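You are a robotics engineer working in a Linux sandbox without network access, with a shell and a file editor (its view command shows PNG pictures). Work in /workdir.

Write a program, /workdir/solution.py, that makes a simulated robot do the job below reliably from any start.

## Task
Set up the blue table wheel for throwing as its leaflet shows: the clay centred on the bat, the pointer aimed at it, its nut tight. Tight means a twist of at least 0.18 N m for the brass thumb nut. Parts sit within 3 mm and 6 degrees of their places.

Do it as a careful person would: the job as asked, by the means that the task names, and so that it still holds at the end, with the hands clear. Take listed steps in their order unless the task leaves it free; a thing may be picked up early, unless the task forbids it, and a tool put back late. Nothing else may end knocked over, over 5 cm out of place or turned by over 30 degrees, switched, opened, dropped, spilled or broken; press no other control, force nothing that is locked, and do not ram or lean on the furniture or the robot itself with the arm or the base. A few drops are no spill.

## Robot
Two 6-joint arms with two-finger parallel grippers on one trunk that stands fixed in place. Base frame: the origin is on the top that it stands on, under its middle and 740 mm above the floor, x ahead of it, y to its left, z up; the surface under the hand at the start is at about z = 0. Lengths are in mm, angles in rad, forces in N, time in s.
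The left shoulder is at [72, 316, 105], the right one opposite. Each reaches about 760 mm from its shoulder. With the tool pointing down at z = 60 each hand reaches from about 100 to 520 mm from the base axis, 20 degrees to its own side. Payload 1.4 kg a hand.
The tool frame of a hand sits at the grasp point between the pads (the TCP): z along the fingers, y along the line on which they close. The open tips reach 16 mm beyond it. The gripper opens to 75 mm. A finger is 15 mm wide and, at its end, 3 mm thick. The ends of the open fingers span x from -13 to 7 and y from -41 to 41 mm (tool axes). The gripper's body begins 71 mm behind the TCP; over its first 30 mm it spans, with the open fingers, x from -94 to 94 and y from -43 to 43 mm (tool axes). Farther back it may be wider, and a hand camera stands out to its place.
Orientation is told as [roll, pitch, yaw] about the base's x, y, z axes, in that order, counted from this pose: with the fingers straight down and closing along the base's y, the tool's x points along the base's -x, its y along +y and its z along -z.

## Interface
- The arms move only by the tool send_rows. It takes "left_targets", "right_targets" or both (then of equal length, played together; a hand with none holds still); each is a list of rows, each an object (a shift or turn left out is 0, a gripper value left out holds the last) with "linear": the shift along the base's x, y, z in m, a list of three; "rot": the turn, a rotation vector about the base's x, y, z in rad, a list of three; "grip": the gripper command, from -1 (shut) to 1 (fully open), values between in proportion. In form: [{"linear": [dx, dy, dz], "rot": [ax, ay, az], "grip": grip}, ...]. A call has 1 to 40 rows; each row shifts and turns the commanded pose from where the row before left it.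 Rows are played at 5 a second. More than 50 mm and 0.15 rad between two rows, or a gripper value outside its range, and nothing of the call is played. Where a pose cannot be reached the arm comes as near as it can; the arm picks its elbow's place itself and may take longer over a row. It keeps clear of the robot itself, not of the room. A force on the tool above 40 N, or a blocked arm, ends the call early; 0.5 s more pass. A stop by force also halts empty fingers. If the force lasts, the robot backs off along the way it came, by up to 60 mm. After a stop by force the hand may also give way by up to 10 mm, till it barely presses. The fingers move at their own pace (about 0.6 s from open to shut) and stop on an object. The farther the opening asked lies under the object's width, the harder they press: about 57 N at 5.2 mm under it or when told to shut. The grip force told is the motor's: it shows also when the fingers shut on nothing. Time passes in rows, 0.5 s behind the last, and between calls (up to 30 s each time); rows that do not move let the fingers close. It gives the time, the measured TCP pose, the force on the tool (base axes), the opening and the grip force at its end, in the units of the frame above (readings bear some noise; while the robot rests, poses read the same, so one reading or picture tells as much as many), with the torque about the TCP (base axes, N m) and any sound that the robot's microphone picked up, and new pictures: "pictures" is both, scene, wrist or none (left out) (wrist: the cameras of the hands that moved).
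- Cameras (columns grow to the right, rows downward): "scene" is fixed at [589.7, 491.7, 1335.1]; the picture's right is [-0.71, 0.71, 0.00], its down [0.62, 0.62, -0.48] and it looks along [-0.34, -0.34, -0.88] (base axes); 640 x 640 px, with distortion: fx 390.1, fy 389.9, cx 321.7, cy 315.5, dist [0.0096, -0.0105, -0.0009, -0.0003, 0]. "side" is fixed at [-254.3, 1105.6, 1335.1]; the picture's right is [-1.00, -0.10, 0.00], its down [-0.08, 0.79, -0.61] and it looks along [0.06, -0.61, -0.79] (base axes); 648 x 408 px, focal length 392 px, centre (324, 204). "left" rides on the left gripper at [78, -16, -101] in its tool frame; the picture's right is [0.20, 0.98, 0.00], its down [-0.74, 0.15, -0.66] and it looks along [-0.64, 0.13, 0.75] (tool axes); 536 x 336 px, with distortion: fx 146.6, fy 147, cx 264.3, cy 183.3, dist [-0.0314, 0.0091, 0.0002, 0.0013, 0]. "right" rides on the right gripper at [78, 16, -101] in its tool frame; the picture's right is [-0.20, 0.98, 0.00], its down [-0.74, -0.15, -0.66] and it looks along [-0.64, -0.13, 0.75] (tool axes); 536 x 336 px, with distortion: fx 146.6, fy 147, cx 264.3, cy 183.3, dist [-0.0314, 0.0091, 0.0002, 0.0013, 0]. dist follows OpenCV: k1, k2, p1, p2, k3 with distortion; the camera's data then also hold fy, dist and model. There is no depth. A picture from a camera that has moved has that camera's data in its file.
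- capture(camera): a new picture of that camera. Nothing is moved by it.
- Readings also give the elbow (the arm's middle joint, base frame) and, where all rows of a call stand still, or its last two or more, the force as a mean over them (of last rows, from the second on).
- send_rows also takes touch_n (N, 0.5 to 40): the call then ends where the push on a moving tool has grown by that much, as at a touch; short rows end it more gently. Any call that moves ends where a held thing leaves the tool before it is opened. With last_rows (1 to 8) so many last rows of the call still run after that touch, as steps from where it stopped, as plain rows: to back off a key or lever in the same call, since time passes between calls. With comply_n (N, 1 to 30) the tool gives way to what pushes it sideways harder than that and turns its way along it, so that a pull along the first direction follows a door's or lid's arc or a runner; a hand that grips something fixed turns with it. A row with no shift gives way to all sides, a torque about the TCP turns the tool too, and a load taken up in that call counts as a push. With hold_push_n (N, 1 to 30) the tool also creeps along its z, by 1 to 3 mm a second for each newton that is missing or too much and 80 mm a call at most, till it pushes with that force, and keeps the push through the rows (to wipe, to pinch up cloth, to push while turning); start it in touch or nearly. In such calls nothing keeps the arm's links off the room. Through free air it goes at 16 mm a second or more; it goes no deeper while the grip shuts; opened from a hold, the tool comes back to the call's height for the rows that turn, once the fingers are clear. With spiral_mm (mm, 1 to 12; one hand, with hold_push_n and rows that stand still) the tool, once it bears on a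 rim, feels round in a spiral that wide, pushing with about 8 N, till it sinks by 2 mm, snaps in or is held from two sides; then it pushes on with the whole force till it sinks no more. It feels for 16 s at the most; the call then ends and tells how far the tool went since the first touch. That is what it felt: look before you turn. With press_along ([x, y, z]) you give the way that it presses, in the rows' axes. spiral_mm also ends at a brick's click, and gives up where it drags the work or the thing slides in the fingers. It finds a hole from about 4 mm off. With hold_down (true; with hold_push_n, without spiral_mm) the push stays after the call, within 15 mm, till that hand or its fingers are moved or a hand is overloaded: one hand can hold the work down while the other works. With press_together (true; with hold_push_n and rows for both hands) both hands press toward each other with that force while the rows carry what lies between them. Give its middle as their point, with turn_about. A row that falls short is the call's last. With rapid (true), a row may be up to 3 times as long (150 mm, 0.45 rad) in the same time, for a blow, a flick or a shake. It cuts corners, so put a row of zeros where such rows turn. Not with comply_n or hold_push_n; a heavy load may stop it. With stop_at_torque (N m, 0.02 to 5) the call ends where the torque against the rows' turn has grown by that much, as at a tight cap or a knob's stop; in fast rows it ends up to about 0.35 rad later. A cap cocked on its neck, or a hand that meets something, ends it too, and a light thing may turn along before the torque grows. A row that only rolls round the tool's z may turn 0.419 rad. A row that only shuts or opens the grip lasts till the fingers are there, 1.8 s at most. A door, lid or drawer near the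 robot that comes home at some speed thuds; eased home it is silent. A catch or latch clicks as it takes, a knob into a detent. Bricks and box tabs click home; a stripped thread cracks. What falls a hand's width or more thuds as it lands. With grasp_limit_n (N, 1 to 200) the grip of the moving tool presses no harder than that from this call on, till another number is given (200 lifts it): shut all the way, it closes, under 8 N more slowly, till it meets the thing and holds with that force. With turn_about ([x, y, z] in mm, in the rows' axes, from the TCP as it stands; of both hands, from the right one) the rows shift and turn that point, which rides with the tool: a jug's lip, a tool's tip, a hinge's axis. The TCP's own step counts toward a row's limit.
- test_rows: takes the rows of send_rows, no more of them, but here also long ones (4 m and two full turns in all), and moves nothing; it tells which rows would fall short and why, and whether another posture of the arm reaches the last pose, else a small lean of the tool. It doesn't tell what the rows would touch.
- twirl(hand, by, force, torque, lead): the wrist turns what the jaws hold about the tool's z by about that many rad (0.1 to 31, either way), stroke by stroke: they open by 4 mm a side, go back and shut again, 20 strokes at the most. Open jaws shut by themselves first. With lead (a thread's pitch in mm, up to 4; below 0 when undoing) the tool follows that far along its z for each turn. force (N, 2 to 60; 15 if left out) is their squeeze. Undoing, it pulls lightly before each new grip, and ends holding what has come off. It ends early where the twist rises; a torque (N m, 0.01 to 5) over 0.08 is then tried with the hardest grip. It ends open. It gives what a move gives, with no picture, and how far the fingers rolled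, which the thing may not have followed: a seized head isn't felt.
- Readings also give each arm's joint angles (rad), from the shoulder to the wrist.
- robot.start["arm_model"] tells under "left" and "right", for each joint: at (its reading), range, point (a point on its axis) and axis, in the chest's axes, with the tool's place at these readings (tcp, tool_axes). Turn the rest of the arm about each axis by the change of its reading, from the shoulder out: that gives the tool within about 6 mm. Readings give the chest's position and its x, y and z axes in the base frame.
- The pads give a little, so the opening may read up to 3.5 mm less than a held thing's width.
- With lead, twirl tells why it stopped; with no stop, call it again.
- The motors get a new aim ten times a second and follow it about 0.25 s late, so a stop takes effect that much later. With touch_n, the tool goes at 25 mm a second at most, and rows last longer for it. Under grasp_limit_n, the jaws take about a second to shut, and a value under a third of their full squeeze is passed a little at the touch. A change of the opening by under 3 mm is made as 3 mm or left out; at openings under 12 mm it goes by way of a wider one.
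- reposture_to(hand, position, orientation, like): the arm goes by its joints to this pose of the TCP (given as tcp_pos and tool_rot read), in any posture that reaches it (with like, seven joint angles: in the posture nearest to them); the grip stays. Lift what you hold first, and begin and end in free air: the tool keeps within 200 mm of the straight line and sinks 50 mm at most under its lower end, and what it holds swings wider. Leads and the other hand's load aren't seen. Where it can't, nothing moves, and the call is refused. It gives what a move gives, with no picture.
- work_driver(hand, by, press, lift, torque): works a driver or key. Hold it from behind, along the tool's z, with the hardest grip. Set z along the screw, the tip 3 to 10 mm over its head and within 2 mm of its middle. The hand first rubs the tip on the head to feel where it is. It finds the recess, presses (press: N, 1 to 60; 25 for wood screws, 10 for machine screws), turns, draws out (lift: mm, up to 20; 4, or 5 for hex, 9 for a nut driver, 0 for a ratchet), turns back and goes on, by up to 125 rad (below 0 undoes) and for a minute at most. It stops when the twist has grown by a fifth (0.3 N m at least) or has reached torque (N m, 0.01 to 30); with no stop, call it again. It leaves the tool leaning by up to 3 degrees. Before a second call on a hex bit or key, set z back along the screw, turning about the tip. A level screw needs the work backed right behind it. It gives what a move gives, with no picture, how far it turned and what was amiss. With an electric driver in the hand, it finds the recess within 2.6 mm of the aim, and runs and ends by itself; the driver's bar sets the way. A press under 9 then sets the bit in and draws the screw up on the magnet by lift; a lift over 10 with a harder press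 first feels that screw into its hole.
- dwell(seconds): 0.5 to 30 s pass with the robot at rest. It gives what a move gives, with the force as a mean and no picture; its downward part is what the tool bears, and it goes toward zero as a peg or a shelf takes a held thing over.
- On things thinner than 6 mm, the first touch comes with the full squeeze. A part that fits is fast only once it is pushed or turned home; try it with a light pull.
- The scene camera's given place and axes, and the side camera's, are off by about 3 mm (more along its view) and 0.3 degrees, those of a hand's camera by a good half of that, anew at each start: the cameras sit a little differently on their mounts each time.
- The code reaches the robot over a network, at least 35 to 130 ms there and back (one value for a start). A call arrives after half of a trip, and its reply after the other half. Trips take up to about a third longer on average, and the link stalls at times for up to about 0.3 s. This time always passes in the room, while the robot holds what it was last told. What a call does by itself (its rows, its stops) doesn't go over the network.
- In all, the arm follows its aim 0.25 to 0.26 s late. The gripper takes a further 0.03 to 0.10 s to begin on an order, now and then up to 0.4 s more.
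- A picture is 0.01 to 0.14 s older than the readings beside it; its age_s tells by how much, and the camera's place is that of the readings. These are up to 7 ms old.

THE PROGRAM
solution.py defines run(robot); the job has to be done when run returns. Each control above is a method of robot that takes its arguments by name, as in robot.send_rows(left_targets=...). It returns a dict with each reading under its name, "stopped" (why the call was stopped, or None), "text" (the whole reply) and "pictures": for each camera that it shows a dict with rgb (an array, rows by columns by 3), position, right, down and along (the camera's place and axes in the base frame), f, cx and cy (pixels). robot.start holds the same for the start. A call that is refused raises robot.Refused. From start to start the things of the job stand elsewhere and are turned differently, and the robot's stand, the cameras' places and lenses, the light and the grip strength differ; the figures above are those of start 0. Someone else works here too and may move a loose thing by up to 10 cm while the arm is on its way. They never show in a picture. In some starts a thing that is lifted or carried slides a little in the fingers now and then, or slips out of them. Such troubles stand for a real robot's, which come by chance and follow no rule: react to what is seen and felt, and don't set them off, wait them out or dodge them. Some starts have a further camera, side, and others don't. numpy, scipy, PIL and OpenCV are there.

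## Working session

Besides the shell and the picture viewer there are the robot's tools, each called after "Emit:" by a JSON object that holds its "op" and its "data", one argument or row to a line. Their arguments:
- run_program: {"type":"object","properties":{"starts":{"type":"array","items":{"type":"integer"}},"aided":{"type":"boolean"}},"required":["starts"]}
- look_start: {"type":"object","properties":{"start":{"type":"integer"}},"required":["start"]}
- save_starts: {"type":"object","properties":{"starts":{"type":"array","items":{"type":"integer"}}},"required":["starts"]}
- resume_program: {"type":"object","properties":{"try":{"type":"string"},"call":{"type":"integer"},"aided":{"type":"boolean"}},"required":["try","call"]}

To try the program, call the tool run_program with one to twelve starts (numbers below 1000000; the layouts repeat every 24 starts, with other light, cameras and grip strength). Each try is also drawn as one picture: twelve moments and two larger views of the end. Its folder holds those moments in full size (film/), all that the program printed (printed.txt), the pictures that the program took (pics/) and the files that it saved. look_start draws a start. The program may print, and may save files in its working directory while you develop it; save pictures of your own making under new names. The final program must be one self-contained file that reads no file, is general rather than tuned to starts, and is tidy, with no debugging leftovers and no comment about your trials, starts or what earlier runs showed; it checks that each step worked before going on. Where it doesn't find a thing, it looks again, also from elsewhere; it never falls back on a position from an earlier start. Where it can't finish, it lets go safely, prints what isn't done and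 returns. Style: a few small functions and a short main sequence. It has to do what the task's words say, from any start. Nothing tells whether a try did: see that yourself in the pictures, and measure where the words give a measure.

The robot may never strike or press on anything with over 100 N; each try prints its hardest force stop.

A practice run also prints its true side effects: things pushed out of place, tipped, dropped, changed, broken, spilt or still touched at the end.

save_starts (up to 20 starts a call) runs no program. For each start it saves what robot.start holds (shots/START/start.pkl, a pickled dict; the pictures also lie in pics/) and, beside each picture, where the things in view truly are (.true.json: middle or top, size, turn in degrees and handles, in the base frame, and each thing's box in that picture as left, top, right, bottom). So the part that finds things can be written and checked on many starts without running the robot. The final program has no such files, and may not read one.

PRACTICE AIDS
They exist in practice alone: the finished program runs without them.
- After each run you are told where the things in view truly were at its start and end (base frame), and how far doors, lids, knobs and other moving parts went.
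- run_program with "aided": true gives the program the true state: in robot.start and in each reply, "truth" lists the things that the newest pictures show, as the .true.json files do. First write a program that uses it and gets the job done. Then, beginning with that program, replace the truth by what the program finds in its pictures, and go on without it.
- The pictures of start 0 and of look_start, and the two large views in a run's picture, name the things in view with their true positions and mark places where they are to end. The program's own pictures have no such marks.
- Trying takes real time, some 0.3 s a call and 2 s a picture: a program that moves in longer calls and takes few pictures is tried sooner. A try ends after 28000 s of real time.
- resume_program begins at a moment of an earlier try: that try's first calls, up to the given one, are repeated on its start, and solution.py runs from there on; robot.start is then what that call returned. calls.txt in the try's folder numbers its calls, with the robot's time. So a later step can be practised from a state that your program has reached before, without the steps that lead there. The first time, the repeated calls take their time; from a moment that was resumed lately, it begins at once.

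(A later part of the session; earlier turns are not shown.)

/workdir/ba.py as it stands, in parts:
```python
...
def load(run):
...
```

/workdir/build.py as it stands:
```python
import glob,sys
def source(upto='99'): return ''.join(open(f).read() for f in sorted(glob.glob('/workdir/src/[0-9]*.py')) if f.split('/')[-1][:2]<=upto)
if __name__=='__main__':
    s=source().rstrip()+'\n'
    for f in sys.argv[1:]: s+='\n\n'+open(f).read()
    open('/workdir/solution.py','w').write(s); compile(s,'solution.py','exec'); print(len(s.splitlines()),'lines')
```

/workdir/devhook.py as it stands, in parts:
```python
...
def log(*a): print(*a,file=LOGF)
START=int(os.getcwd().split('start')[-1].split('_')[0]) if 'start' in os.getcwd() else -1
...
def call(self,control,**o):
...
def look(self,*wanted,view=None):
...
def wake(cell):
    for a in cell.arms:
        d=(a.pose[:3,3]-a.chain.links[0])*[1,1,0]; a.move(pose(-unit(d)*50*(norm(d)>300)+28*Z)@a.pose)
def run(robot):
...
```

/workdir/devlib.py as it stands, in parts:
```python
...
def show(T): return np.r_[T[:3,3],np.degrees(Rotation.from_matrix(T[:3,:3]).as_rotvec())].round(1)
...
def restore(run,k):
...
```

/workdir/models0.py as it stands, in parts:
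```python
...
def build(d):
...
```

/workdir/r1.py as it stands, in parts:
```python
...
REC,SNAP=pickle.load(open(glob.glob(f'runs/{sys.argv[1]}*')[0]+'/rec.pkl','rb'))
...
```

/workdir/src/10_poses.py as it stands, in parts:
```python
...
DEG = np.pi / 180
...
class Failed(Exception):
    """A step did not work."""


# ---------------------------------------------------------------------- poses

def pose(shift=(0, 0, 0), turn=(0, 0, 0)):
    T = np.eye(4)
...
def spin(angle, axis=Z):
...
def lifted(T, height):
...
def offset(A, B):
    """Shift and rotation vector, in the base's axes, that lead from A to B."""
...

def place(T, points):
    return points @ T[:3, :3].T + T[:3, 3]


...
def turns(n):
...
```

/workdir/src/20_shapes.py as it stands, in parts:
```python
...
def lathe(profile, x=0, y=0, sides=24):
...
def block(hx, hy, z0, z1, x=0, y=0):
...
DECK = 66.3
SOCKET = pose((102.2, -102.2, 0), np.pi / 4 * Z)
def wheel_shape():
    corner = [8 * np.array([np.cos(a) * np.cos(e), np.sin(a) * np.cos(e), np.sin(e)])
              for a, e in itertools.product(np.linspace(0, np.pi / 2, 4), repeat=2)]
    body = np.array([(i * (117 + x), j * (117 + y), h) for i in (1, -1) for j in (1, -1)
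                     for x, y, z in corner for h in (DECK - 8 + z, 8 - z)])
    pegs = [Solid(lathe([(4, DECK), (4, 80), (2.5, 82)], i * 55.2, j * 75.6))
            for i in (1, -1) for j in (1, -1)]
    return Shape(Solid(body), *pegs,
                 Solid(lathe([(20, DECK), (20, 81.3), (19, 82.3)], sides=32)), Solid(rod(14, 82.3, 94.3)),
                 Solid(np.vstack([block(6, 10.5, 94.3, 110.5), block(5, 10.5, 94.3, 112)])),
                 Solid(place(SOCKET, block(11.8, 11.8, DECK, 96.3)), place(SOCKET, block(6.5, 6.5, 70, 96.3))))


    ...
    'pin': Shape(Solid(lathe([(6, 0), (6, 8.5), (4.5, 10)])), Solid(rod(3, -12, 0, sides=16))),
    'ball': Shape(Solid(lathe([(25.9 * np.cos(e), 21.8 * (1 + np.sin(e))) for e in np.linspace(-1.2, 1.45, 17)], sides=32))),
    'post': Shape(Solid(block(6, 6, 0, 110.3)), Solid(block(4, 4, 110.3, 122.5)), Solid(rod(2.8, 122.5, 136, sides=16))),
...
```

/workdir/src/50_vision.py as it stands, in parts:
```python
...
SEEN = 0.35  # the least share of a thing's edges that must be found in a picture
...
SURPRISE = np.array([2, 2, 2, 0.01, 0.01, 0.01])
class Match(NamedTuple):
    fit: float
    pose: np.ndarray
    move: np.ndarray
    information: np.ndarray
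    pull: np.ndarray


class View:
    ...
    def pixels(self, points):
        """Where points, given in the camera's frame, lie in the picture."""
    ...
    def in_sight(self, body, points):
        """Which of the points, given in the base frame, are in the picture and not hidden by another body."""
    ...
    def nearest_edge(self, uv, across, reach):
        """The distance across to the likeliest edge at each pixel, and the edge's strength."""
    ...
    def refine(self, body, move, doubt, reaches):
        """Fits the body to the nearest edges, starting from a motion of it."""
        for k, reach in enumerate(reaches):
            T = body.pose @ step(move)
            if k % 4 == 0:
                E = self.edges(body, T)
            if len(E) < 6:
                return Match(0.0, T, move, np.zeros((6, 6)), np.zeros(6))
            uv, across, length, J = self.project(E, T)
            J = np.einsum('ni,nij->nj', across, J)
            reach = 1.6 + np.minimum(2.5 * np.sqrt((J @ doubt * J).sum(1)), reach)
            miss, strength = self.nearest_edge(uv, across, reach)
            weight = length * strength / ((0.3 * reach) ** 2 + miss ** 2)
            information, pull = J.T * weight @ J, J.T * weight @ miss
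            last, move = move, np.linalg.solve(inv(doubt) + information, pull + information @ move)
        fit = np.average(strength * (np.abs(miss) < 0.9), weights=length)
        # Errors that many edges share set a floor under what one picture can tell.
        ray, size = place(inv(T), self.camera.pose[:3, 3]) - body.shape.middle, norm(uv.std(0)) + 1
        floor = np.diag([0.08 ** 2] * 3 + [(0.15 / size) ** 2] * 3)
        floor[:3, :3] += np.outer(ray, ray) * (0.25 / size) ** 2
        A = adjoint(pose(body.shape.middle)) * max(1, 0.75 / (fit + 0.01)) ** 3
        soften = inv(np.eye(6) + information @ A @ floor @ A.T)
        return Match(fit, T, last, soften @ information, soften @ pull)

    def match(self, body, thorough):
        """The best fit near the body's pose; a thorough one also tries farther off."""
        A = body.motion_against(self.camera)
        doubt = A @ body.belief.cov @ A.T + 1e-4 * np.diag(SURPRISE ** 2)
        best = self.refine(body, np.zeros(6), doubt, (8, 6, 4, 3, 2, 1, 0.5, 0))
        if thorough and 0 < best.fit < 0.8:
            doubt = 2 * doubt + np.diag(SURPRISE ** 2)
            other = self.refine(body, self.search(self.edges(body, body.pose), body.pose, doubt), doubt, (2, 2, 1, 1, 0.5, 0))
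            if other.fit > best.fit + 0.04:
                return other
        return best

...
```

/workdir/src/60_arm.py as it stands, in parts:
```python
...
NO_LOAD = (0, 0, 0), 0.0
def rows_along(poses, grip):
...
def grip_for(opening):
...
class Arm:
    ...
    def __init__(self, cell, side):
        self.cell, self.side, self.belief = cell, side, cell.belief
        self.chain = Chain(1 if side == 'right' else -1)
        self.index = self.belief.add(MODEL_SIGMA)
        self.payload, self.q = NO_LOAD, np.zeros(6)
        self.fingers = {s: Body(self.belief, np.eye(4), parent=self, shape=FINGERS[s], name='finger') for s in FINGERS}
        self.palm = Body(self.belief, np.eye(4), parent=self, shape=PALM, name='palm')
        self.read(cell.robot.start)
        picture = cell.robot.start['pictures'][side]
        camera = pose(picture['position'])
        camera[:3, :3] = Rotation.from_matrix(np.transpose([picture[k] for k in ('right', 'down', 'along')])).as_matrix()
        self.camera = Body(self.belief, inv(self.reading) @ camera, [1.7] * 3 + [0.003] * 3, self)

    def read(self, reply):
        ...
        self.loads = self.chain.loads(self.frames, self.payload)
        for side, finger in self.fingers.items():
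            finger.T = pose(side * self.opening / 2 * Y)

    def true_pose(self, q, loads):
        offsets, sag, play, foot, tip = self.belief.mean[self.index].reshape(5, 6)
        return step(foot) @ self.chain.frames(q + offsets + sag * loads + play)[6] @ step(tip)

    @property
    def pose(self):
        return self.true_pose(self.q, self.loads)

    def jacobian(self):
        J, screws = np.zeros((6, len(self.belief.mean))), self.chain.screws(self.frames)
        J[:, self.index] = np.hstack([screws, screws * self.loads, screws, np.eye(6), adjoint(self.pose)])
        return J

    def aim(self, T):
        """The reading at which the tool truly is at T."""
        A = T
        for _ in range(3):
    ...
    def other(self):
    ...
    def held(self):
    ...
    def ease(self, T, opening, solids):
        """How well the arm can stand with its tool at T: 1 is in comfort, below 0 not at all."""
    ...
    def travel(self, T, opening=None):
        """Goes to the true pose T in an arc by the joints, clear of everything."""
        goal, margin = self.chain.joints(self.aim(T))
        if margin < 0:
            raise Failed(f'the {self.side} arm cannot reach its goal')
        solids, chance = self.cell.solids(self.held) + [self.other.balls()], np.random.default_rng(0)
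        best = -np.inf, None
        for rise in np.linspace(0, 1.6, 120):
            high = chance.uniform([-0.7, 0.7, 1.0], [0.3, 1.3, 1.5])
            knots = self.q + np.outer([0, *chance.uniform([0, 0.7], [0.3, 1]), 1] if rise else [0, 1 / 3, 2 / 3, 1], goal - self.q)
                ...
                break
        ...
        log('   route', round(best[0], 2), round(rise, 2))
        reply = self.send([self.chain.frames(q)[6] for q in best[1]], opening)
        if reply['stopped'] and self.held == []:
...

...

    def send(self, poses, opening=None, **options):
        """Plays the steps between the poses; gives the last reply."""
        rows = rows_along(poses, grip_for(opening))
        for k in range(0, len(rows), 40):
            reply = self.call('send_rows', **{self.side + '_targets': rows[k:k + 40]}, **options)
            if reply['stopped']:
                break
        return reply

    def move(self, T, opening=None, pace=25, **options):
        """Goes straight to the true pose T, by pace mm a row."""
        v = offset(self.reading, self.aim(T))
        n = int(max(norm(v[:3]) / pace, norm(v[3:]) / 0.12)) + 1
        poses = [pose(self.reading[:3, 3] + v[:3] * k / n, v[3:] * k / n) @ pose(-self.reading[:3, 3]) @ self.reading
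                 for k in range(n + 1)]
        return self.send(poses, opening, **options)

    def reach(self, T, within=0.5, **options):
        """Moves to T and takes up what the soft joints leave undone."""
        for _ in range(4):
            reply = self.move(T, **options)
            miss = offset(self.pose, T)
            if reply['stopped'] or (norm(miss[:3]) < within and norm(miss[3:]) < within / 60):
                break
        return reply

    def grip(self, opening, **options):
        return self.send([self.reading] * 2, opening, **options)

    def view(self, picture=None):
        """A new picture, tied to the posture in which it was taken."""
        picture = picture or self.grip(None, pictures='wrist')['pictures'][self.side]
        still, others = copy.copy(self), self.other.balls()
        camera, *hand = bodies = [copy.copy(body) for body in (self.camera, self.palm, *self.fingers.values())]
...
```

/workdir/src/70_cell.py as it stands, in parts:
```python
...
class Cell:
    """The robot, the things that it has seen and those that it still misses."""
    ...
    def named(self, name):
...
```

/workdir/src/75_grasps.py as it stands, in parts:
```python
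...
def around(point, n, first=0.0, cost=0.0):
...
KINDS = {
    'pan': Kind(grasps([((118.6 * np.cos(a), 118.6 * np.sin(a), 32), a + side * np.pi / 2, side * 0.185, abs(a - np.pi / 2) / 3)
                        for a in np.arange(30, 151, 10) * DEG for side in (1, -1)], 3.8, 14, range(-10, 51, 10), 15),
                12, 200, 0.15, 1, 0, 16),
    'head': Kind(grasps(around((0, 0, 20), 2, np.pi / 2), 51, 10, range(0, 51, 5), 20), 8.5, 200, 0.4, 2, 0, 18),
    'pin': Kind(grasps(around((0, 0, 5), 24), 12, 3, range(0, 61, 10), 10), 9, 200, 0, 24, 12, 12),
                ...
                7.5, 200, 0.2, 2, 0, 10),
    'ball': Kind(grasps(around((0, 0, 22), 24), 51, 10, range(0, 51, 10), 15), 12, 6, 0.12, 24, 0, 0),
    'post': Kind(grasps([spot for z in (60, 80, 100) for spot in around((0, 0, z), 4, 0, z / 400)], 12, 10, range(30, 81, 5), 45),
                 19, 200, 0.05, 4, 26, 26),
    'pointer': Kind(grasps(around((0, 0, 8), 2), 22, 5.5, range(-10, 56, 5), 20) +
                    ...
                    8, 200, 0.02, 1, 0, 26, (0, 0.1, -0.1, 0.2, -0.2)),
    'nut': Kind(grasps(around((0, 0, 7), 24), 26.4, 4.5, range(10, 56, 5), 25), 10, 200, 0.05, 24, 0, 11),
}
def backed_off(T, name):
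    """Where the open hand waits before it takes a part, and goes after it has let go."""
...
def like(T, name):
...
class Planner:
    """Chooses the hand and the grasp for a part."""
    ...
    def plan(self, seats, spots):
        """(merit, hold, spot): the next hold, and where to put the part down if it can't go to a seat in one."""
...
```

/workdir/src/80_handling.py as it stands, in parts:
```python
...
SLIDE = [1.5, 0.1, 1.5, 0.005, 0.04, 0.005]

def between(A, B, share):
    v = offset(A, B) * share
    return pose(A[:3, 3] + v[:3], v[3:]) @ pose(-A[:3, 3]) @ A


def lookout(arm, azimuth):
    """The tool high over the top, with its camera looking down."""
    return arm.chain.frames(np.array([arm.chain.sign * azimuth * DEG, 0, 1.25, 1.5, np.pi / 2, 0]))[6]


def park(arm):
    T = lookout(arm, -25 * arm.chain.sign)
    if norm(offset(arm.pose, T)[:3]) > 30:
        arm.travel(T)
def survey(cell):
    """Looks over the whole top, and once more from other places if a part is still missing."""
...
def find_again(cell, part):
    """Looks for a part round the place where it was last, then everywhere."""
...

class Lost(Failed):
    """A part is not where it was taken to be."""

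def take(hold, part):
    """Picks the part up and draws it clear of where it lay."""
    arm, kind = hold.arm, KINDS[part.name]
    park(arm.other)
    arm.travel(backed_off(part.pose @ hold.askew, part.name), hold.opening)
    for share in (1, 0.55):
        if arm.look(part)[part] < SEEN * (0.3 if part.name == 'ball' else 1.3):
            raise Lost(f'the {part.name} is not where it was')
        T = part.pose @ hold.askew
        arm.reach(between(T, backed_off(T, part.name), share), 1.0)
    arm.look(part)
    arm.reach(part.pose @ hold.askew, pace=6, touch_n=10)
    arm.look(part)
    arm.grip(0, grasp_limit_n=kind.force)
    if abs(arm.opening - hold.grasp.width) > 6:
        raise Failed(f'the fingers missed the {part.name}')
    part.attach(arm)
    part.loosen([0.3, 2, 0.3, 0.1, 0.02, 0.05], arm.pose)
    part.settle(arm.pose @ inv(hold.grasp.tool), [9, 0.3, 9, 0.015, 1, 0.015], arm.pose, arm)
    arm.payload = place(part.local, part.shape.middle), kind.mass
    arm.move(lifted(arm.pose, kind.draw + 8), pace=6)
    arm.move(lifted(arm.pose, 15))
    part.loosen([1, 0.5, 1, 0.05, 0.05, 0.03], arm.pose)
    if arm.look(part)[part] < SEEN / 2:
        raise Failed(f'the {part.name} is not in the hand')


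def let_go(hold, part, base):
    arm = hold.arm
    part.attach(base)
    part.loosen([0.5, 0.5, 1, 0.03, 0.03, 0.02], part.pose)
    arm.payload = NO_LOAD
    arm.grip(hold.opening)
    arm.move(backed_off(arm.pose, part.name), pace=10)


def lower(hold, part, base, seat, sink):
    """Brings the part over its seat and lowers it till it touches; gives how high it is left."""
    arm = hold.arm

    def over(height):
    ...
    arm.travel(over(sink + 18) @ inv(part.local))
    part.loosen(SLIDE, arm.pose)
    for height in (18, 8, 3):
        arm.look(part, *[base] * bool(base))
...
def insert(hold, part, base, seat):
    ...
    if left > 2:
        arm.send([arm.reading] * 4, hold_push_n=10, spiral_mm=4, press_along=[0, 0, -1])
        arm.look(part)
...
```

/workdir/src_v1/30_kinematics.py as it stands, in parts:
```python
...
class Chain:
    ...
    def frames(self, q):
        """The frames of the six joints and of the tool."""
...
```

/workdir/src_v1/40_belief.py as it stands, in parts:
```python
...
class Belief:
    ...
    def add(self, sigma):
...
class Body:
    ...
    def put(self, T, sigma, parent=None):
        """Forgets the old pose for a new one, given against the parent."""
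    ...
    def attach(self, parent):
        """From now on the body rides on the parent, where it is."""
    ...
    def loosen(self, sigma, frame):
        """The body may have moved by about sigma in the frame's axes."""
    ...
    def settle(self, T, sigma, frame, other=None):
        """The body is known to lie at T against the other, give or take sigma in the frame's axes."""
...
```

```bash
cd /workdir && python - <<'E'
def sub(f,*pairs):
    s=open(f).read()
    for a,b in pairs:
        assert s.count(a)==1,(f,a,s.count(a)); s=s.replace(a,b)
    open(f,'w').write(s)
open('ed.py','w').write('''def sub(f,*pairs):
    import glob
    f=glob.glob(f"/workdir/src/{f}*")[0] if f[0].isdigit() else f
    s=open(f).read()
    for a,b in pairs:
        assert s.count(a)==1,(f,a,s.count(a)); s=s.replace(a,b)
    open(f,"w").write(s)
def cut(f,a,b,new):
    import glob
    f=glob.glob(f"/workdir/src/{f}*")[0] if f[0].isdigit() else f
    s=open(f).read(); i=s.index(a); j=s.index(b,i+1) if b else len(s)
    open(f,"w").write(s[:i]+new+s[j:])
''')
from ed import *
sub('50',("    fit: float\n","    fit: float      # the share of the edges in sight that were found\n    support: float  # how many these are\n"),
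 ("Match(0.0, T, move","Match(0.0, 0.0, T, move"),("return Match(fit, T, last","return Match(fit, fit * length.sum(), T, last"),
 ("doubt = 2 * doubt + np.diag(SURPRISE ** 2)","doubt = 2 * doubt + np.diag(SURPRISE ** 2) * (not body.held)"),
 ("if other.fit > best.fit + 0.04:","if other.fit > best.fit + 0.04 and other.support > best.support:"))
sub('40',("    def jacobian(self):","    @property\n    def held(self):\n        return isinstance(self.parent, Arm)\n\n    def jacobian(self):"))
sub('20',("block(6.5, 6.5, 70, 96.3)","block(6.5, 6.5, DECK, 96.3)"))
sub('75',("19, 200, 0.05, 4, 26, 26)","19, 200, 0.05, 4, 26, 30)"),("for z in (60, 80, 100)","for z in (50, 65, 80, 100)"))
sub('60',("        self.read(cell.robot.start)\n","        self.read(cell.robot.start)\n        self.command = self.reading\n"),
 ("reply = self.send([self.chain.frames(q)[6] for q in best[1]], opening)","reply = self.send([self.chain.frames(q)[6] for q in best[1][1:]], opening)"))
cut('60','    def send(self','    def view(self','''    def send(self, poses, opening=None, **options):
        """Leads the command through the poses, a row to each; gives the last reply."""
        for k in range(0, len(poses), 40):
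            rows = rows_along([self.command, *poses[k:k + 40]], grip_for(opening))
            reply = self.call('send_rows', **{self.side + '_targets': rows}, **options)
            if reply['stopped'] or 'hold_push_n' in options:
                self.command = self.reading
                break
            self.command = poses[k:k + 40][-1]
        return reply

    def glide(self, command, opening=None, pace=25, **options):
        """Leads the command straight to a pose, by pace mm a row."""
        v = offset(self.command, command)
        n = int(max(norm(v[:3]) / pace, norm(v[3:]) / 0.12)) + 1
        return self.send([shifted(self.command, v * (k + 1) / n) for k in range(n)], opening, **options)

    def move(self, T, **options):
        return self.glide(self.aim(T), **options)

    def reach(self, T, within=0.6, **options):
        """Moves to T and takes up what the soft joints leave undone."""
        for share in (1, 0.7, 0.6, 0.6, 0.5):
            reply = self.glide(shifted(self.command, share * offset(self.pose, T)), **options)
            miss = offset(self.pose, T)
            if reply['stopped'] or norm(miss * [1, 1, 0.6, 40, 40, 40]) < within:
                break
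        return reply

    def grip(self, opening, **options):
        return self.send([self.command], opening, **options)

''')
sub('10',("def place(T, points):",'''def shifted(T, v):
    """The pose that the offset v leads to."""
    return pose(T[:3, 3] + v[:3], v[3:]) @ pose(-T[:3, 3]) @ T


def place(T, points):'''))
cut('80','SLIDE =','def lookout','''def between(A, B, share):
    return shifted(A, share * offset(A, B))


def may_slide(hold, part):
    """A held part may sink in the fingers and droop round the line between them."""
    pads = place(part.pose, hold.grasp.point)
    lever = norm((place(part.pose, part.shape.middle) - pads)[:2])
    part.loosen([0.1, 0.1, 1.5, 0.002, 0.002, 0.002], pose(pads))
    part.loosen([0, 0, 0, 0, 0.005 + lever / 1500, 0], pose(pads - hold.arm.pose[:3, 3]) @ hold.arm.pose)


''')
sub('80',("    part.loosen([1, 0.5, 1, 0.05, 0.05, 0.03], arm.pose)\n","    may_slide(hold, part)\n"),("    part.loosen(SLIDE, arm.pose)\n","    may_slide(hold, part)\n"),
 ("arm.send([arm.reading] * 4,","arm.send([arm.command] * 4,"))
sub('devhook.py',("a.move(pose(-unit","a.move(T=pose(-unit"))
E
cat > x4.py <<'E'
def grab(cell,part,base,seat):
    for _ in range(4):
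        planner=Planner(cell,part); merit,hold,spot=planner.plan(like(base.pose@seat,part.name),[])
        log('PLAN',part.name,hold.arm.side,merit,show(hold.grasp.tool))
        try: take(hold,part)
        except Lost: find_again(cell,part); continue
        return hold,max(like(seat, part.name), key=lambda T: planner.ease(hold, base.pose @ T @ hold.grasp.tool, planner.kind.sink))
def go(robot):
    cell=Cell(robot); wake(cell); survey(cell); one=lambda n: cell.named(n)[0]; base=one('wheel'); part=one('post'); rng=np.random.default_rng(START)
    hold,seat=grab(cell,part,base,lifted(SOCKET,DECK)); arm=hold.arm; rim=30
    over=lambda h,d=(0,0): pose([*d,h])@base.pose@seat
    where=lambda: offset(over(0),part.pose)
    arm.travel(over(rim+14)@inv(part.local)); may_slide(hold,part); arm.look(part,base)
    def spiral(r,f):
        def s(d):
            rep=arm.send([arm.command]*3,hold_push_n=f,spiral_mm=r,press_along=[0,0,-1]); return rep['stopped']
        return s
    def dither(pen):
        def s(d):
            c=arm.command.copy(); c[2,3]-=where()[2]-rim+pen; arm.glide(c,pace=1.5)
            for k,r in enumerate((0,1.5,2,2.5,3,3.5,4)):
                if where()[2]<rim-2: return k
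                c[:2,3]-=0.7*(where()[:2]-d)
                arm.send([pose([r*np.cos(a),r*np.sin(a),0])@c for a in turns(10)]*(r>0)+[c,c]); log('NOTE',k,where()[:3])
        return s
    for rep in range(4):
      for name,S in (('dither4',dither(4)),('sp2/4',spiral(2,4)),('dither6',dither(6)),('sp3/8',spiral(3,8))):
        a=rng.uniform(0,6.3); d=1.5*np.array([np.cos(a),np.sin(a)])
        arm.reach(over(rim+5,d)@inv(part.local)); arm.look(part,base); arm.reach(over(rim+2.5,d)@inv(part.local)); t=REC[-1][2]['time']
        note=S(d); w=where(); print(name.ljust(8),d.round(1),'->',(w*[1,1,1,57,57,57]).round(1)-[0,0,rim,0,0,0],round(REC[-1][2]['time']-t),str(note)[-70:-38] if isinstance(note,str) else note)
        arm.move(lifted(arm.pose,rim+6-w[2]),pace=4); may_slide(hold,part); arm.look(part,base)
E
python build.py devhook.py x4.py
```

```text
1299 lines
```

Emit:
{"op": "run_program", "data": {
  "starts": [2,1]
}}

```text
start 2: the program ran to its end; ended at 395 s after 259 calls; force stops 0; side effects: tw post is still touched; picture: runs/019_start2/film.png
truly, at the start (base frame, mm): splash pan half middle [326.0, 354.0, 20.0], turned -1.0 degrees; splash pan half middle [376.0, 508.0, 20.0], turned 0.0 degrees; aluminium head middle [251.0, -102.0, 10.0], turned -82.0 degrees; small red bat middle [496.0, -98.0, 33.0], turned -89.0 degrees; stiff clay ball middle [274.0, -276.0, 22.0], turned -61.0 degrees; bat pin middle [363.0, -255.0, 29.0], turned -83.0 degrees; bat pin middle [408.0, -249.0, 29.0], turned -83.0 degrees; gauge post middle [458.0, -243.0, 72.0], turned -83.0 degrees; gauge pointer middle [493.0, 351.0, 8.0], turned -90.0 degrees; brass thumb nut middle [552.0, -217.0, 7.0], turned -70.0 degrees; pin rack middle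 [413.0, -249.0, 15.0], turned -83.0 degrees; blue bar die middle [416.0, -370.0, 5.0], turned -90.0 degrees; red strap die middle [338.0, -370.0, 5.0], turned -90.0 degrees; white piston middle [495.0, -370.0, 19.0], turned -90.0 degrees; banded barrel middle [360.0, -460.0, 37.0], turned -90.0 degrees; table wheel middle [380.0, 130.0, 56.0], turned -90.0 degrees
truly, at the end (base frame, mm): splash pan half middle [326.0, 354.0, 20.0], turned -1.0 degrees; splash pan half middle [376.0, 508.0, 20.0], turned 0.0 degrees; aluminium head middle [251.0, -102.0, 10.0], turned -82.0 degrees; small red bat middle [496.0, -98.0, 33.0], turned -89.0 degrees; stiff clay ball middle [274.0, -276.0, 22.0], turned -61.0 degrees; gauge post middle [482.0, 29.0, 163.0], turned -44.0 degrees; gauge pointer middle [493.0, 351.0, 8.0], turned -90.0 degrees; brass thumb nut middle [552.0, -217.0, 7.0], turned -70.0 degrees; table wheel middle [380.0, 130.0, 56.0], turned -90.0 degrees; bat rest middle [496.0, -98.0, 14.0], turned -89.0 degrees; leaflet middle [691.0, 110.0, 133.0], turned -90.0 degrees; pin rack middle [413.0, -249.0, 15.0], turned -83.0 degrees; white piston middle [495.0, -370.0, 19.0], turned -90.0 degrees; blue bar die middle [416.0, -370.0, 5.0], turned -90.0 degrees; red strap die middle [338.0, -370.0, 5.0], turned -90.0 degrees
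dither4  [-0.1  1.5] -> [-0.4  3.1  1.5  1.4 -1.1  0.4] 21 None
sp2/4    [-0.5  1.4] -> [ 1.5  5.5  1.3  1.7 -2.4  1. ] 17 None
dither6  [ 0.6 -1.4] -> [ 2.6  2.3  2.5  1.9 -1.5  0.5] 21 None
sp3/8    [1.3 0.8] -> [  4.1   3.3 -26.2   6.2  -3.9  -0.1] 10  or is held from two sides; the 
dither4  [-1.2 -0.9] -> [ 1.5  1.9  0.9  1.3 -1.3  0.5] 21 None
sp2/4    [-0.2 -1.5] -> [  1.4   2.1 -14.3   1.5  -0.6  -2.4] 6  or is held from two sides; the 
dither6  [0.6 1.4] -> [ 0.8  1.7 -3.8  0.1 -0.4  0.1] 2 0
sp3/8    [1.4 0.5] -> [ 3.   2.2 -3.5  2.7 -1.2  0.5] 7  or is held from two sides; the 
dither4  [-0.2  1.5] -> [ 2.4  1.4 -2.3  0.2 -0.5 -0.2] 2 0
sp2/4    [-0.8 -1.3] -> [  1.1   1.6 -14.2   0.7  -1.   -3.1] 7  or is held from two sides; the 
dither6  [-1.4 -0.6] -> [ 0.7  1.1 -3.5  0.8 -0.7  0.4] 3 1
sp3/8    [0.9 1.2] -> [  0.7  -0.1 -14.6   0.3  -0.5  -2.6] 4  or is held from two sides; the 
dither4  [-1.4  0.6] -> [-0.   1.5  0.2  0.5 -0.8  0.3] 21 None
sp2/4    [-0.7 -1.3] -> [  0.6  -1.5 -28.    0.9  -0.7  -1.3] 5  or is held from two sides; the 
dither6  [-1.3  0.7] -> [-0.1  1.8 -4.4  0.8 -0.2 -0. ] 21 None
sp3/8    [-1.  -1.1] -> [  0.9  -0.1 -28.    1.4  -1.3  -2.5] 6  or is held from two sides; the

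start 1: the program ran to its end; ended at 369 s after 240 calls; force stops 0; side effects: tw post is still touched; picture: runs/019_start1/film.png
truly, at the start (base frame, mm): splash pan half middle [375.0, 437.0, 20.0], turned -1.0 degrees; splash pan half middle [373.0, 587.0, 20.0], turned -4.0 degrees; aluminium head middle [315.0, -14.0, 10.0], turned -92.0 degrees; small red bat middle [491.0, -3.0, 33.0], turned -92.0 degrees; stiff clay ball middle [221.0, -149.0, 22.0], turned -119.0 degrees; bat pin middle [362.0, -183.0, 29.0], turned -75.0 degrees; bat pin middle [405.0, -171.0, 29.0], turned -75.0 degrees; gauge post middle [453.0, -158.0, 72.0], turned -75.0 degrees; gauge pointer middle [538.0, 434.0, 8.0], turned -89.0 degrees; brass thumb nut middle [630.0, -73.0, 7.0], turned -105.0 degrees; table wheel middle [380.0, 230.0, 56.0], turned -90.0 degrees; banded barrel middle [360.0, -360.0, 37.0], turned -90.0 degrees; blue bar die middle [416.0, -270.0, 5.0], turned -90.0 degrees; red strap die middle [338.0, -270.0, 5.0], turned -90.0 degrees; clay slug middle [475.0, -355.0, 24.0], turned -90.0 degrees; white piston middle [495.0, -270.0, 19.0], turned -90.0 degrees
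truly, at the end (base frame, mm): splash pan half middle [375.0, 437.0, 20.0], turned -1.0 degrees; splash pan half middle [373.0, 587.0, 20.0], turned -4.0 degrees; aluminium head middle [315.0, -14.0, 10.0], turned -92.0 degrees; small red bat middle [491.0, -3.0, 33.0], turned -92.0 degrees; stiff clay ball middle [221.0, -149.0, 22.0], turned -119.0 degrees; bat pin middle [361.0, -183.0, 29.0], turned -74.0 degrees; bat pin middle [405.0, -170.0, 29.0], turned -74.0 degrees; gauge post middle [483.0, 127.0, 167.0], turned -44.0 degrees; gauge pointer middle [538.0, 434.0, 8.0], turned -89.0 degrees; brass thumb nut middle [630.0, -73.0, 7.0], turned -105.0 degrees; table wheel middle [380.0, 230.0, 56.0], turned -90.0 degrees; bat rest middle [491.0, -3.0, 14.0], turned -92.0 degrees; leaflet middle [687.0, 230.0, 133.0], turned -90.0 degrees; banded barrel middle [360.0, -360.0, 37.0], turned -90.0 degrees; die ring middle [265.0, -360.0, 7.0], turned -90.0 degrees; clay slug middle [475.0, -355.0, 24.0], turned -90.0 degrees
dither4  [-1.5 -0.1] -> [-0.  -1.  -2.3 -0.2 -0.3 -0. ] 2 0
sp2/4    [ 1.4 -0.4] -> [  0.6  -1.6 -29.2  -0.    0.5  -1.3] 8  or is held from two sides; the 
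dither6  [0.9 1.2] -> [ 0.2 -0.8 -4.7 -0.2 -0.  -0.3] 2 0
sp3/8    [ 1.4 -0.5] -> [  0.7  -1.5 -29.8  -0.1   0.3  -0.6] 4  or is held from two sides; the 
dither4  [-0.6  1.4] -> [ 1.2  0.1 -2.8 -0.3 -0.6  0. ] 6 2
sp2/4    [-1.3  0.7] -> [  0.8  -1.9 -30.    0.    0.4  -0.8] 6  or is held from two sides; the 
dither6  [ 0.7 -1.3] -> [ 0.8 -1.  -4.7  0.1 -0.1  0.2] 2 0
sp3/8    [-1.3  0.8] -> [  2.1  -2.8 -30.6  -0.3  -0.4  -2.1] 5  or is held from two sides; the 
dither4  [-1.4 -0.5] -> [ 0.8 -1.7 -0.2 -0.5 -0.9 -0. ] 20 None
sp2/4    [1.5 0.3] -> [ 8.1 -2.8 -0.3 -0.8 -3.6 -0.8] 18 None
dither6  [ 0.1 -1.5] -> [ 1.5 -1.6 -2.1 -0.2 -0.9  0.3] 6 2
sp3/8    [-1.5 -0.4] -> [  2.6  -2.3 -30.4  -0.2  -0.5  -1.8] 5  or is held from two sides; the 
dither4  [-0.7  1.3] -> [ 0.9 -1.7 -0.2 -0.9 -0.6 -0.1] 20 None
sp2/4    [ 0.4 -1.5] -> [  4.1  -5.5 -31.4  -1.7  -3.3  -0.3] 19 None
dither6  [-0.5  1.4] -> [ 2.4 -1.3 -1.  -0.3 -1.4 -0.3] 21 None
sp3/8    [-1.4  0.4] -> [  2.8  -4.8 -31.6  -1.3  -1.5  -0.9] 7  or is held from two sides; the
```

```bash
cd /workdir && python - <<'E'
import json,glob
seen=set()
for f in sorted(glob.glob('shots/[0-5]/pics/*.true.json')):
    for t in json.load(open(f))['things']:
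        if t['name'] in('stiff clay ball','brass thumb nut','bat pin','gauge post','gauge pointer') and t['name'] not in seen: seen.add(t['name']); print({k:v for k,v in t.items() if k!='box'})
E
grep -nE "look" runs/016_start1/log.txt | grep -i ball | awk '{print $2}' | tr '\n' ' '; python zm.py 016_start2 62 247 251 256 262 284
```

```text
{'name': 'stiff clay ball', 'centre': [177.0, -139.0, 22.0], 'size': [52.0, 52.0, 44.0], 'yaw': -86.0, 'tilt': 0, 'foot_top_z': [0.0, 44.0]}
{'name': 'bat pin', 'centre': [353.0, -144.0, 29.0], 'size': [12.0, 12.0, 22.0], 'yaw': -92.0, 'tilt': 0, 'foot_top_z': [18.0, 40.0]}
{'name': 'gauge post', 'centre': [448.0, -148.0, 72.0], 'size': [12.0, 12.0, 136.0], 'yaw': -92.0, 'tilt': 0, 'foot_top_z': [4.0, 140.0]}
{'name': 'gauge pointer', 'centre': [557.0, 488.0, 8.0], 'size': [111.0, 22.0, 15.0], 'yaw': -95.0, 'tilt': 0, 'foot_top_z': [0.0, 15.0]}
{'name': 'brass thumb nut', 'centre': [407.0, -208.0, 7.0], 'size': [27.0, 27.0, 14.0], 'yaw': -108.0, 'tilt': 0, 'foot_top_z': [0.0, 14.0]}
look90 look92 look94 look97 look102 look107 look111 look132 look137 look142 look147 look151 look217 look219 look221 look226 look230 look252 look257 look262 look267 look271 look273 look278 look281 look285 look287 look290 look310 look315 look319 look324 look326 look328 look331 
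```

View /workdir/v/z.png

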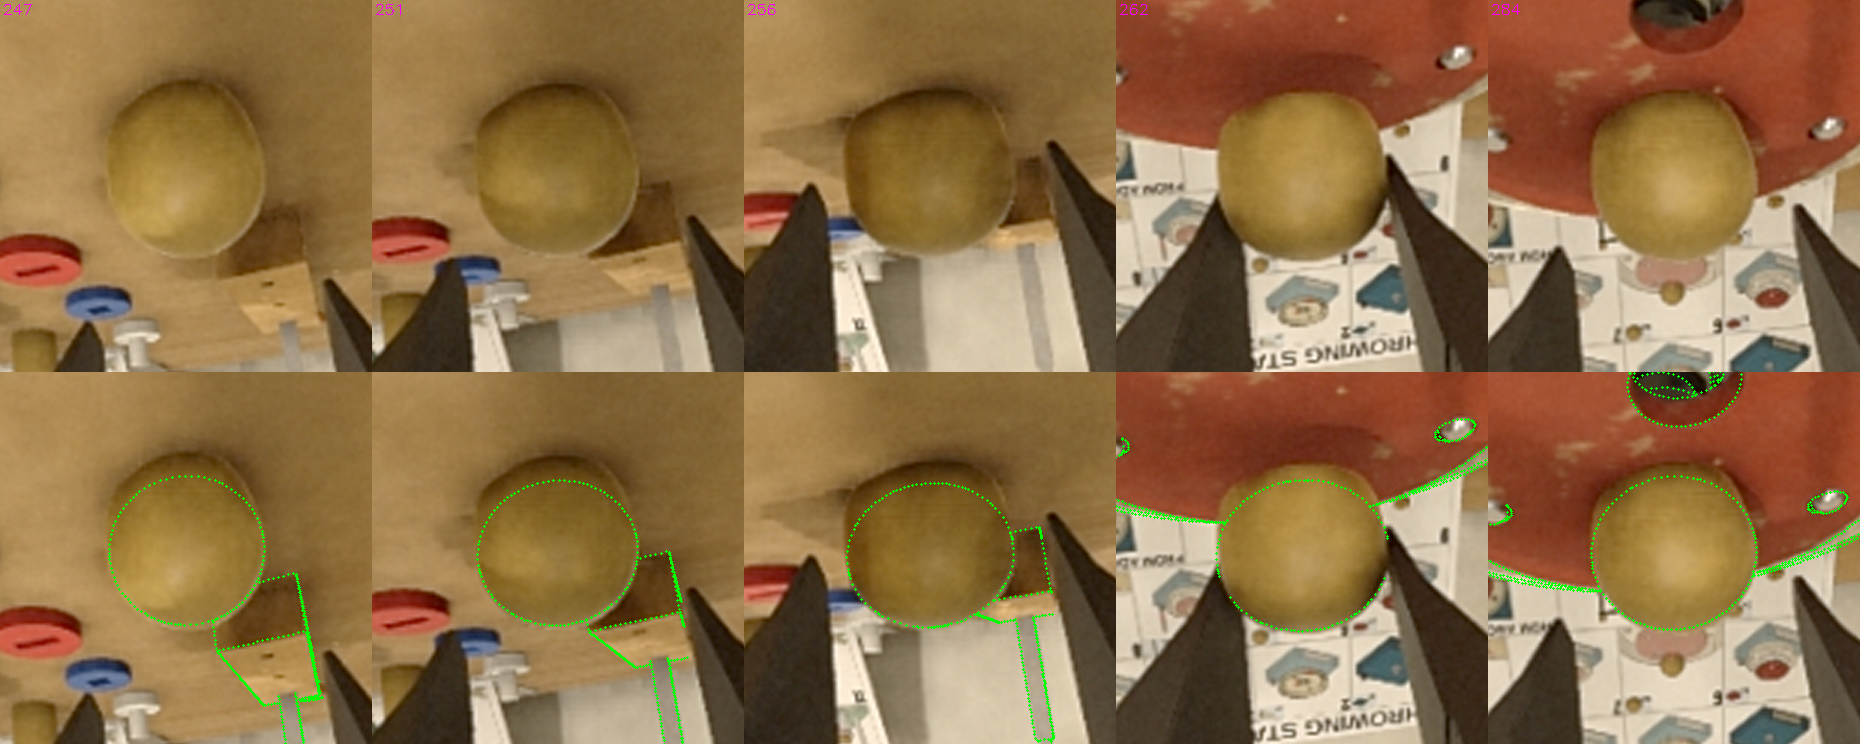

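```bash
cd /workdir && cat > fb.py <<'E'
import build,sys; exec(build.source('80')); exec(open('devlib.py').read())
from scipy.optimize import least_squares
def log(*a): pass
# (run, looks, foot height, true xy)
G=[('016_start2',[127,129,134,247,249,251,256],0),('016_start2',[302,307,309,316],1),('016_start1',[217,219,221,226,252,257,262,267],0),('016_start1',[310,315,319,324,326],1)]
V=[]
for g,(run,ks,onbat) in enumerate(G):
    for k in ks:
        c,arm,view,wanted=restore(run,k); arm.look(*wanted,view=view); b=c.named('ball')[0]
        if b.held: continue
        T=pose(b.pose[:3,3]); T[2,3]=c.named('bat')[0].pose[2,3]+9 if onbat else 0
        V.append((g,view,b,T))
def profile(p):
    R,zc,H,pu,r0,m=p; up=np.linspace(0,1.45,10); lo=np.array([1,.93,.8,.6,.4,.2])
    return [(R-(R-r0)*t**m,zc*(1-t)) for t in lo]+[(R*np.cos(e)**pu,zc+(H-zc)*np.sin(e)**pu) for e in up]
x=np.r_[25.9,18,43.7,1,17,2.5,np.zeros(8)]
def sil(view,b,T,p):
    P=place(inv(view.camera.pose)@T,lathe(profile(p),sides=48)); return view.pixels(P)
A=np.c_[np.cos(turns(60)),np.sin(turns(60))]
for reach in (7,5,4,3,2,2):
    obs=[]
    for g,view,b,T in V:
        Tg=pose([*x[6+2*g:8+2*g],0])@T; uv=sil(view,b,Tg,x[:6]); i=(uv@A.T).argmax(0); pts=uv[i]
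        ok=view.in_sight(b,place(Tg,lathe(profile(x[:6]),sides=48))[i]); miss,s=view.nearest_edge(pts,A,np.full(60,reach*1.)); obs.append(((pts*A).sum(1)+miss,ok*np.sqrt(s)))
    def res(x): return np.concatenate([w*((sil(view,b,pose([*x[6+2*g:8+2*g],0])@T,x[:6])@A.T).max(0)-h) for (g,view,b,T),(h,w) in zip(V,obs)])
    r=least_squares(res,x,loss='cauchy',f_scale=.6,max_nfev=12); x=r.x; print(x.round(2),np.median(np.abs(r.fun[r.fun!=0])))
print([(round(a,1),round(b,1)) for a,b in np.array(profile(x[:6])).tolist()])
for g in range(4): print([ (T[:2,3]+x[6+2*g:8+2*g]).round(1) for h,_,_,T in V if h==g][-1])
E
time python fb.py
```

```text
[26.29 18.79 44.09  0.96 20.96  2.74  0.07 -0.11  0.68 -1.61  0.53  0.29 -0.2   0.14] 0.5033634780097008
[26.19 19.43 44.12  0.97 21.38  3.62  0.2  -0.08  0.65 -1.62  0.62  0.35 -0.28 -1.13] 0.44656819389514124
[26.13 19.72 44.11  0.98 21.5   3.94  0.26 -0.1   0.64 -1.71  0.59  0.33 -0.35 -1.17] 0.43220390567296896
[26.07 20.36 44.16  0.99 21.49  4.3   0.29 -0.13  0.61 -1.55  0.59  0.31 -0.35 -1.24] 0.40882949623044385
[26.06 20.44 44.2   1.   21.5   4.31  0.3  -0.14  0.59 -1.42  0.56  0.31 -0.34 -1.13] 0.3848102924524758
[26.06 20.44 44.2   1.   21.53  4.25  0.3  -0.13  0.58 -1.39  0.54  0.31 -0.34 -1.11] 0.38038651992073164
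[(21.5, 0.0), (22.7, 1.4), (24.3, 4.1), (25.5, 8.2), (26.0, 12.3), (26.1, 16.3), (26.1, 20.4), (25.7, 24.3), (24.7, 28.0), (23.1, 31.5), (20.8, 34.7), (18.1, 37.6), (14.8, 40.0), (11.2, 41.9), (7.3, 43.3), (3.1, 44.0)]
[ 265.4 -285.2]
[378.6 118.7]
[ 215.  -154.1]
[380.8 225.6]
real	0m37.911s
user	0m48.733s
sys	0m0.616s
```

```bash
cd /workdir && python - <<'E'
from ed import *
sub('60',("        self.command = self.reading\n    ","    ") if False else ("        self.read(cell.robot.start)\n        self.command = self.reading\n","        self.read(cell.robot.start)\n"))
cut('60','    def send(self','    def view(self','''    def send(self, readings, opening=None, **options):
        """Goes through these readings, a row to each; gives the last reply."""
        rows = rows_along([self.reading, *readings], grip_for(opening))
        for k in range(0, len(rows), 40):
            width, reply = self.opening, self.call('send_rows', **{self.side + '_targets': rows[k:k + 40]}, **options)
            if self.held and (self.opening < width / 2 or 'left the tool' in (reply['stopped'] or '')):
                raise Lost(f'the {self.held[0].name} slipped out of the fingers')
            if reply['stopped']:
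                break
        return reply

    def move(self, T, opening=None, pace=25, **options):
        """Goes straight to the true pose T, by pace mm a row."""
        v = offset(self.reading, self.aim(T))
        n = int(max(norm(v[:3]) / pace, norm(v[3:]) / 0.12)) + 1
        return self.send([shifted(self.reading, v * (k + 1) / n) for k in range(n)], opening, **options)

    def reach(self, T, within=0.7, **options):
        """Moves to T and takes up what the soft joints leave undone."""
        for share in (1, 0.7, 0.6, 0.6, 0.5):
            reply = self.move(between(self.pose, T, share), **options)
            if reply['stopped'] or norm(offset(self.pose, T) * [1, 1, 0.6, 40, 40, 40]) < within:
                break
        return reply

    def grip(self, opening, **options):
        return self.send([self.reading], opening, **options)

''')
sub('10',("def place(T, points):",'''def between(A, B, share):
    return shifted(A, share * offset(A, B))


def place(T, points):'''),('''    """A step did not work."""
''','''    """A step did not work."""


class Lost(Failed):
    """A part is not where it was taken to be."""
'''))
sub('20',("lathe([(25.9 * np.cos(e), 21.8 * (1 + np.sin(e))) for e in np.linspace(-1.2, 1.45, 17)], sides=32)",
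 "lathe([(21.5, 0), (24.3, 4.1), (25.5, 8.2), (26, 13)] +\n                              [(26 * np.cos(e), 20.4 + 23.8 * np.sin(e)) for e in np.linspace(0, 1.45, 10)], sides=32)"))
sub('75',("around((0, 0, 22), 24), 51, 10","around((0, 0, 19), 24), 52, 8"),("around((0, 0, 7), 24), 26.4, 4.5","around((0, 0, 8.5), 24), 26.4, 4.5"))
cut('80','def between','def may_slide','')
cut('80','class Lost',None,'''def take(hold, part):
    """Picks the part up and draws it clear of where it lay."""
    arm, kind = hold.arm, KINDS[part.name]
    park(arm.other)
    arm.travel(backed_off(part.pose @ hold.askew, part.name), hold.opening)
    for share in (1, 0.55):
        if arm.look(part)[part] < SEEN * 1.3:
            raise Lost(f'the {part.name} is not where it was')
        T = part.pose @ hold.askew
        arm.reach(between(T, backed_off(T, part.name), share), 1.5)
    arm.look(part)
    arm.reach(part.pose @ hold.askew, pace=6, touch_n=10)
    arm.look(part)
    arm.grip(0, grasp_limit_n=kind.force)
    if abs(arm.opening - hold.grasp.width) > 6 or arm.opening < 2:
        raise Lost(f'the fingers missed the {part.name}')
    part.attach(arm)
    part.loosen([0.3, 2, 0.3, 0.1, 0.01, 0.05], arm.pose)
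    part.settle(arm.pose @ inv(hold.grasp.tool), [9, 0.3, 9, 0.015, 1, 0.015], arm.pose, arm)
    arm.payload = place(part.local, part.shape.middle), kind.mass
    arm.move(lifted(arm.pose, kind.draw + 8), pace=6)
    arm.move(lifted(arm.pose, 15))
    may_slide(hold, part)
    arm.look(part)


class Placing:
    """A held part on its way to a seat on a base; without a base the seat is on the top."""

    def __init__(self, hold, part, base, seat):
        self.hold, self.arm, self.part, self.base, self.seat = hold, hold.arm, part, base, seat
        self.rim = KINDS[part.name].sink if base else 0

    def over(self, height):
        return lifted(self.base.pose @ self.seat if self.base else self.seat, height)

    @property
    def miss(self):
        return offset(self.over(0), self.part.pose)

    def tool(self, height):
        return self.over(height) @ inv(self.part.local)

    def look(self):
        return self.arm.look(self.part, *[self.base] * bool(self.base))[self.part]

    def arrive(self):
        self.arm.travel(self.tool(self.rim + 16))
        may_slide(self.hold, self.part)

    def hover(self):
        for height in (9, 3):
            self.look()
            self.arm.reach(self.tool(self.rim + height), 0.3 + height / 8, pace=5)
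        self.look()

    def touch_down(self, depth=4):
        self.arm.move(self.tool(-depth), pace=2, touch_n=5)
        self.look()
        log('   left', self.miss[:3])

    def feel(self):
        self.arm.send([self.arm.reading] * 3, hold_push_n=8, spiral_mm=3, press_along=[0, 0, -1])
        self.look()
        log('   left after spiral', self.miss[:3])

    def insert(self, home=2):
        """Lowers the part, and feels for its hole where it bears on the rim."""
        for _ in range(6):
            self.hover()
            self.touch_down()
            if self.miss[2] > self.rim - 1.5:
                self.part.settle(self.over(self.rim), [99, 99, 0.7, 9, 9, 9], self.over(0), self.base)
                if norm(self.miss[:2]) < 2.5:
                    self.feel()
            for _ in range(3):
                if home < self.miss[2] < self.rim - 1.5 and norm(self.miss[:2]) < 6:
                    self.arm.move(self.tool(self.miss[2] + 0.5))
                    self.feel()
            if self.miss[2] < home and norm(self.miss[:2]) < 6:
                return
            self.arm.move(lifted(self.arm.pose, self.rim + 9 - self.miss[2]), pace=4)
            may_slide(self.hold, self.part)
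        raise Failed(f'the {self.part.name} does not go into its place')

    def let_go(self):
        arm, part = self.arm, self.part
        log('   SEAT', self.miss * [1, 1, 1, 57, 57, 57])
        part.attach(self.base)
        arm.payload = NO_LOAD
        arm.grip(self.hold.opening)
        arm.move(backed_off(arm.pose, part.name), pace=10)
        part.put(self.seat, [1.5, 1.5, 1, 0.02, 0.02, 0.03], self.base)
        self.look()
        log('   FREE', self.miss * [1, 1, 1, 57, 57, 57])


def fetch(cell, part, base, seat):
    """Brings a part to just over its seat, if need be by way of a free spot."""
    W = cell.named('wheel')[0].pose
    spots = [pose(place(W, np.array([x, y, 0])), a * Z) @ pose(-part.shape.middle * [1, 1, 0])
             for x, y in ((0, 220), (-100, -235), (-40, -215)) for a in turns(24)[:24 // KINDS[part.name].symmetry]]
    for _ in range(3):
        planner = Planner(cell, part)
        merit, hold, spot = planner.plan(like(base.pose @ seat, part.name), spots)
        if hold is None:
            break
        log('PLAN', part.name, hold.arm.side, round(merit, 2), spot is not None, show(hold.grasp.tool))
        take(hold, part)
        ways = [Placing(hold, part, base if spot is None else None, T) for T in like(seat if spot is None else spot, part.name)]
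        placing = max(ways, key=lambda way: planner.ease(hold, way.over(0) @ hold.grasp.tool, way.rim))
        placing.arrive()
        if spot is None:
            return placing
        placing.hover()
        placing.touch_down()
        placing.let_go()
    raise Failed(f'neither hand can take the {part.name} to its place')


def install(cell, part, base, seat):
    for _ in range(5):
        try:
            placing = fetch(cell, part, base, seat)
            if part.name == 'nut':
                return placing
            if placing.rim:
                placing.insert()
            else:
                placing.hover()
                placing.touch_down(1)
            return placing.let_go()
        except Lost as e:
            log('NOTE', e)
            for arm in cell.arms:
                if arm.held:
                    arm.held[0].attach(None)
                    arm.payload = NO_LOAD
            find_again(cell, part)
''')
E
cat > x5.py <<'E'
def go(robot):
    cell=Cell(robot); wake(cell); survey(cell); one=lambda n: cell.named(n)[0]; wheel=one('wheel'); post=one('post')
    install(cell,post,wheel,lifted(SOCKET,DECK))
    install(cell,one('pointer'),post,inv(post.seat if 0 else post.T)@lifted(SOCKET,DECK+110.3)@spin(np.pi/2))
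    nut=one('nut'); P=install(cell,nut,post,pose(125.1*Z)); arm=P.arm
    solids=cell.solids([nut]); log('NOTE',[round(arm.ease(P.over(10)@spin(a*DEG)@inv(nut.local),46,solids),2) for a in range(-120,121,15)])
    P.hover(); P.touch_down(); P.feel()
E
python build.py devhook.py x5.py
```

```text
1316 lines
```

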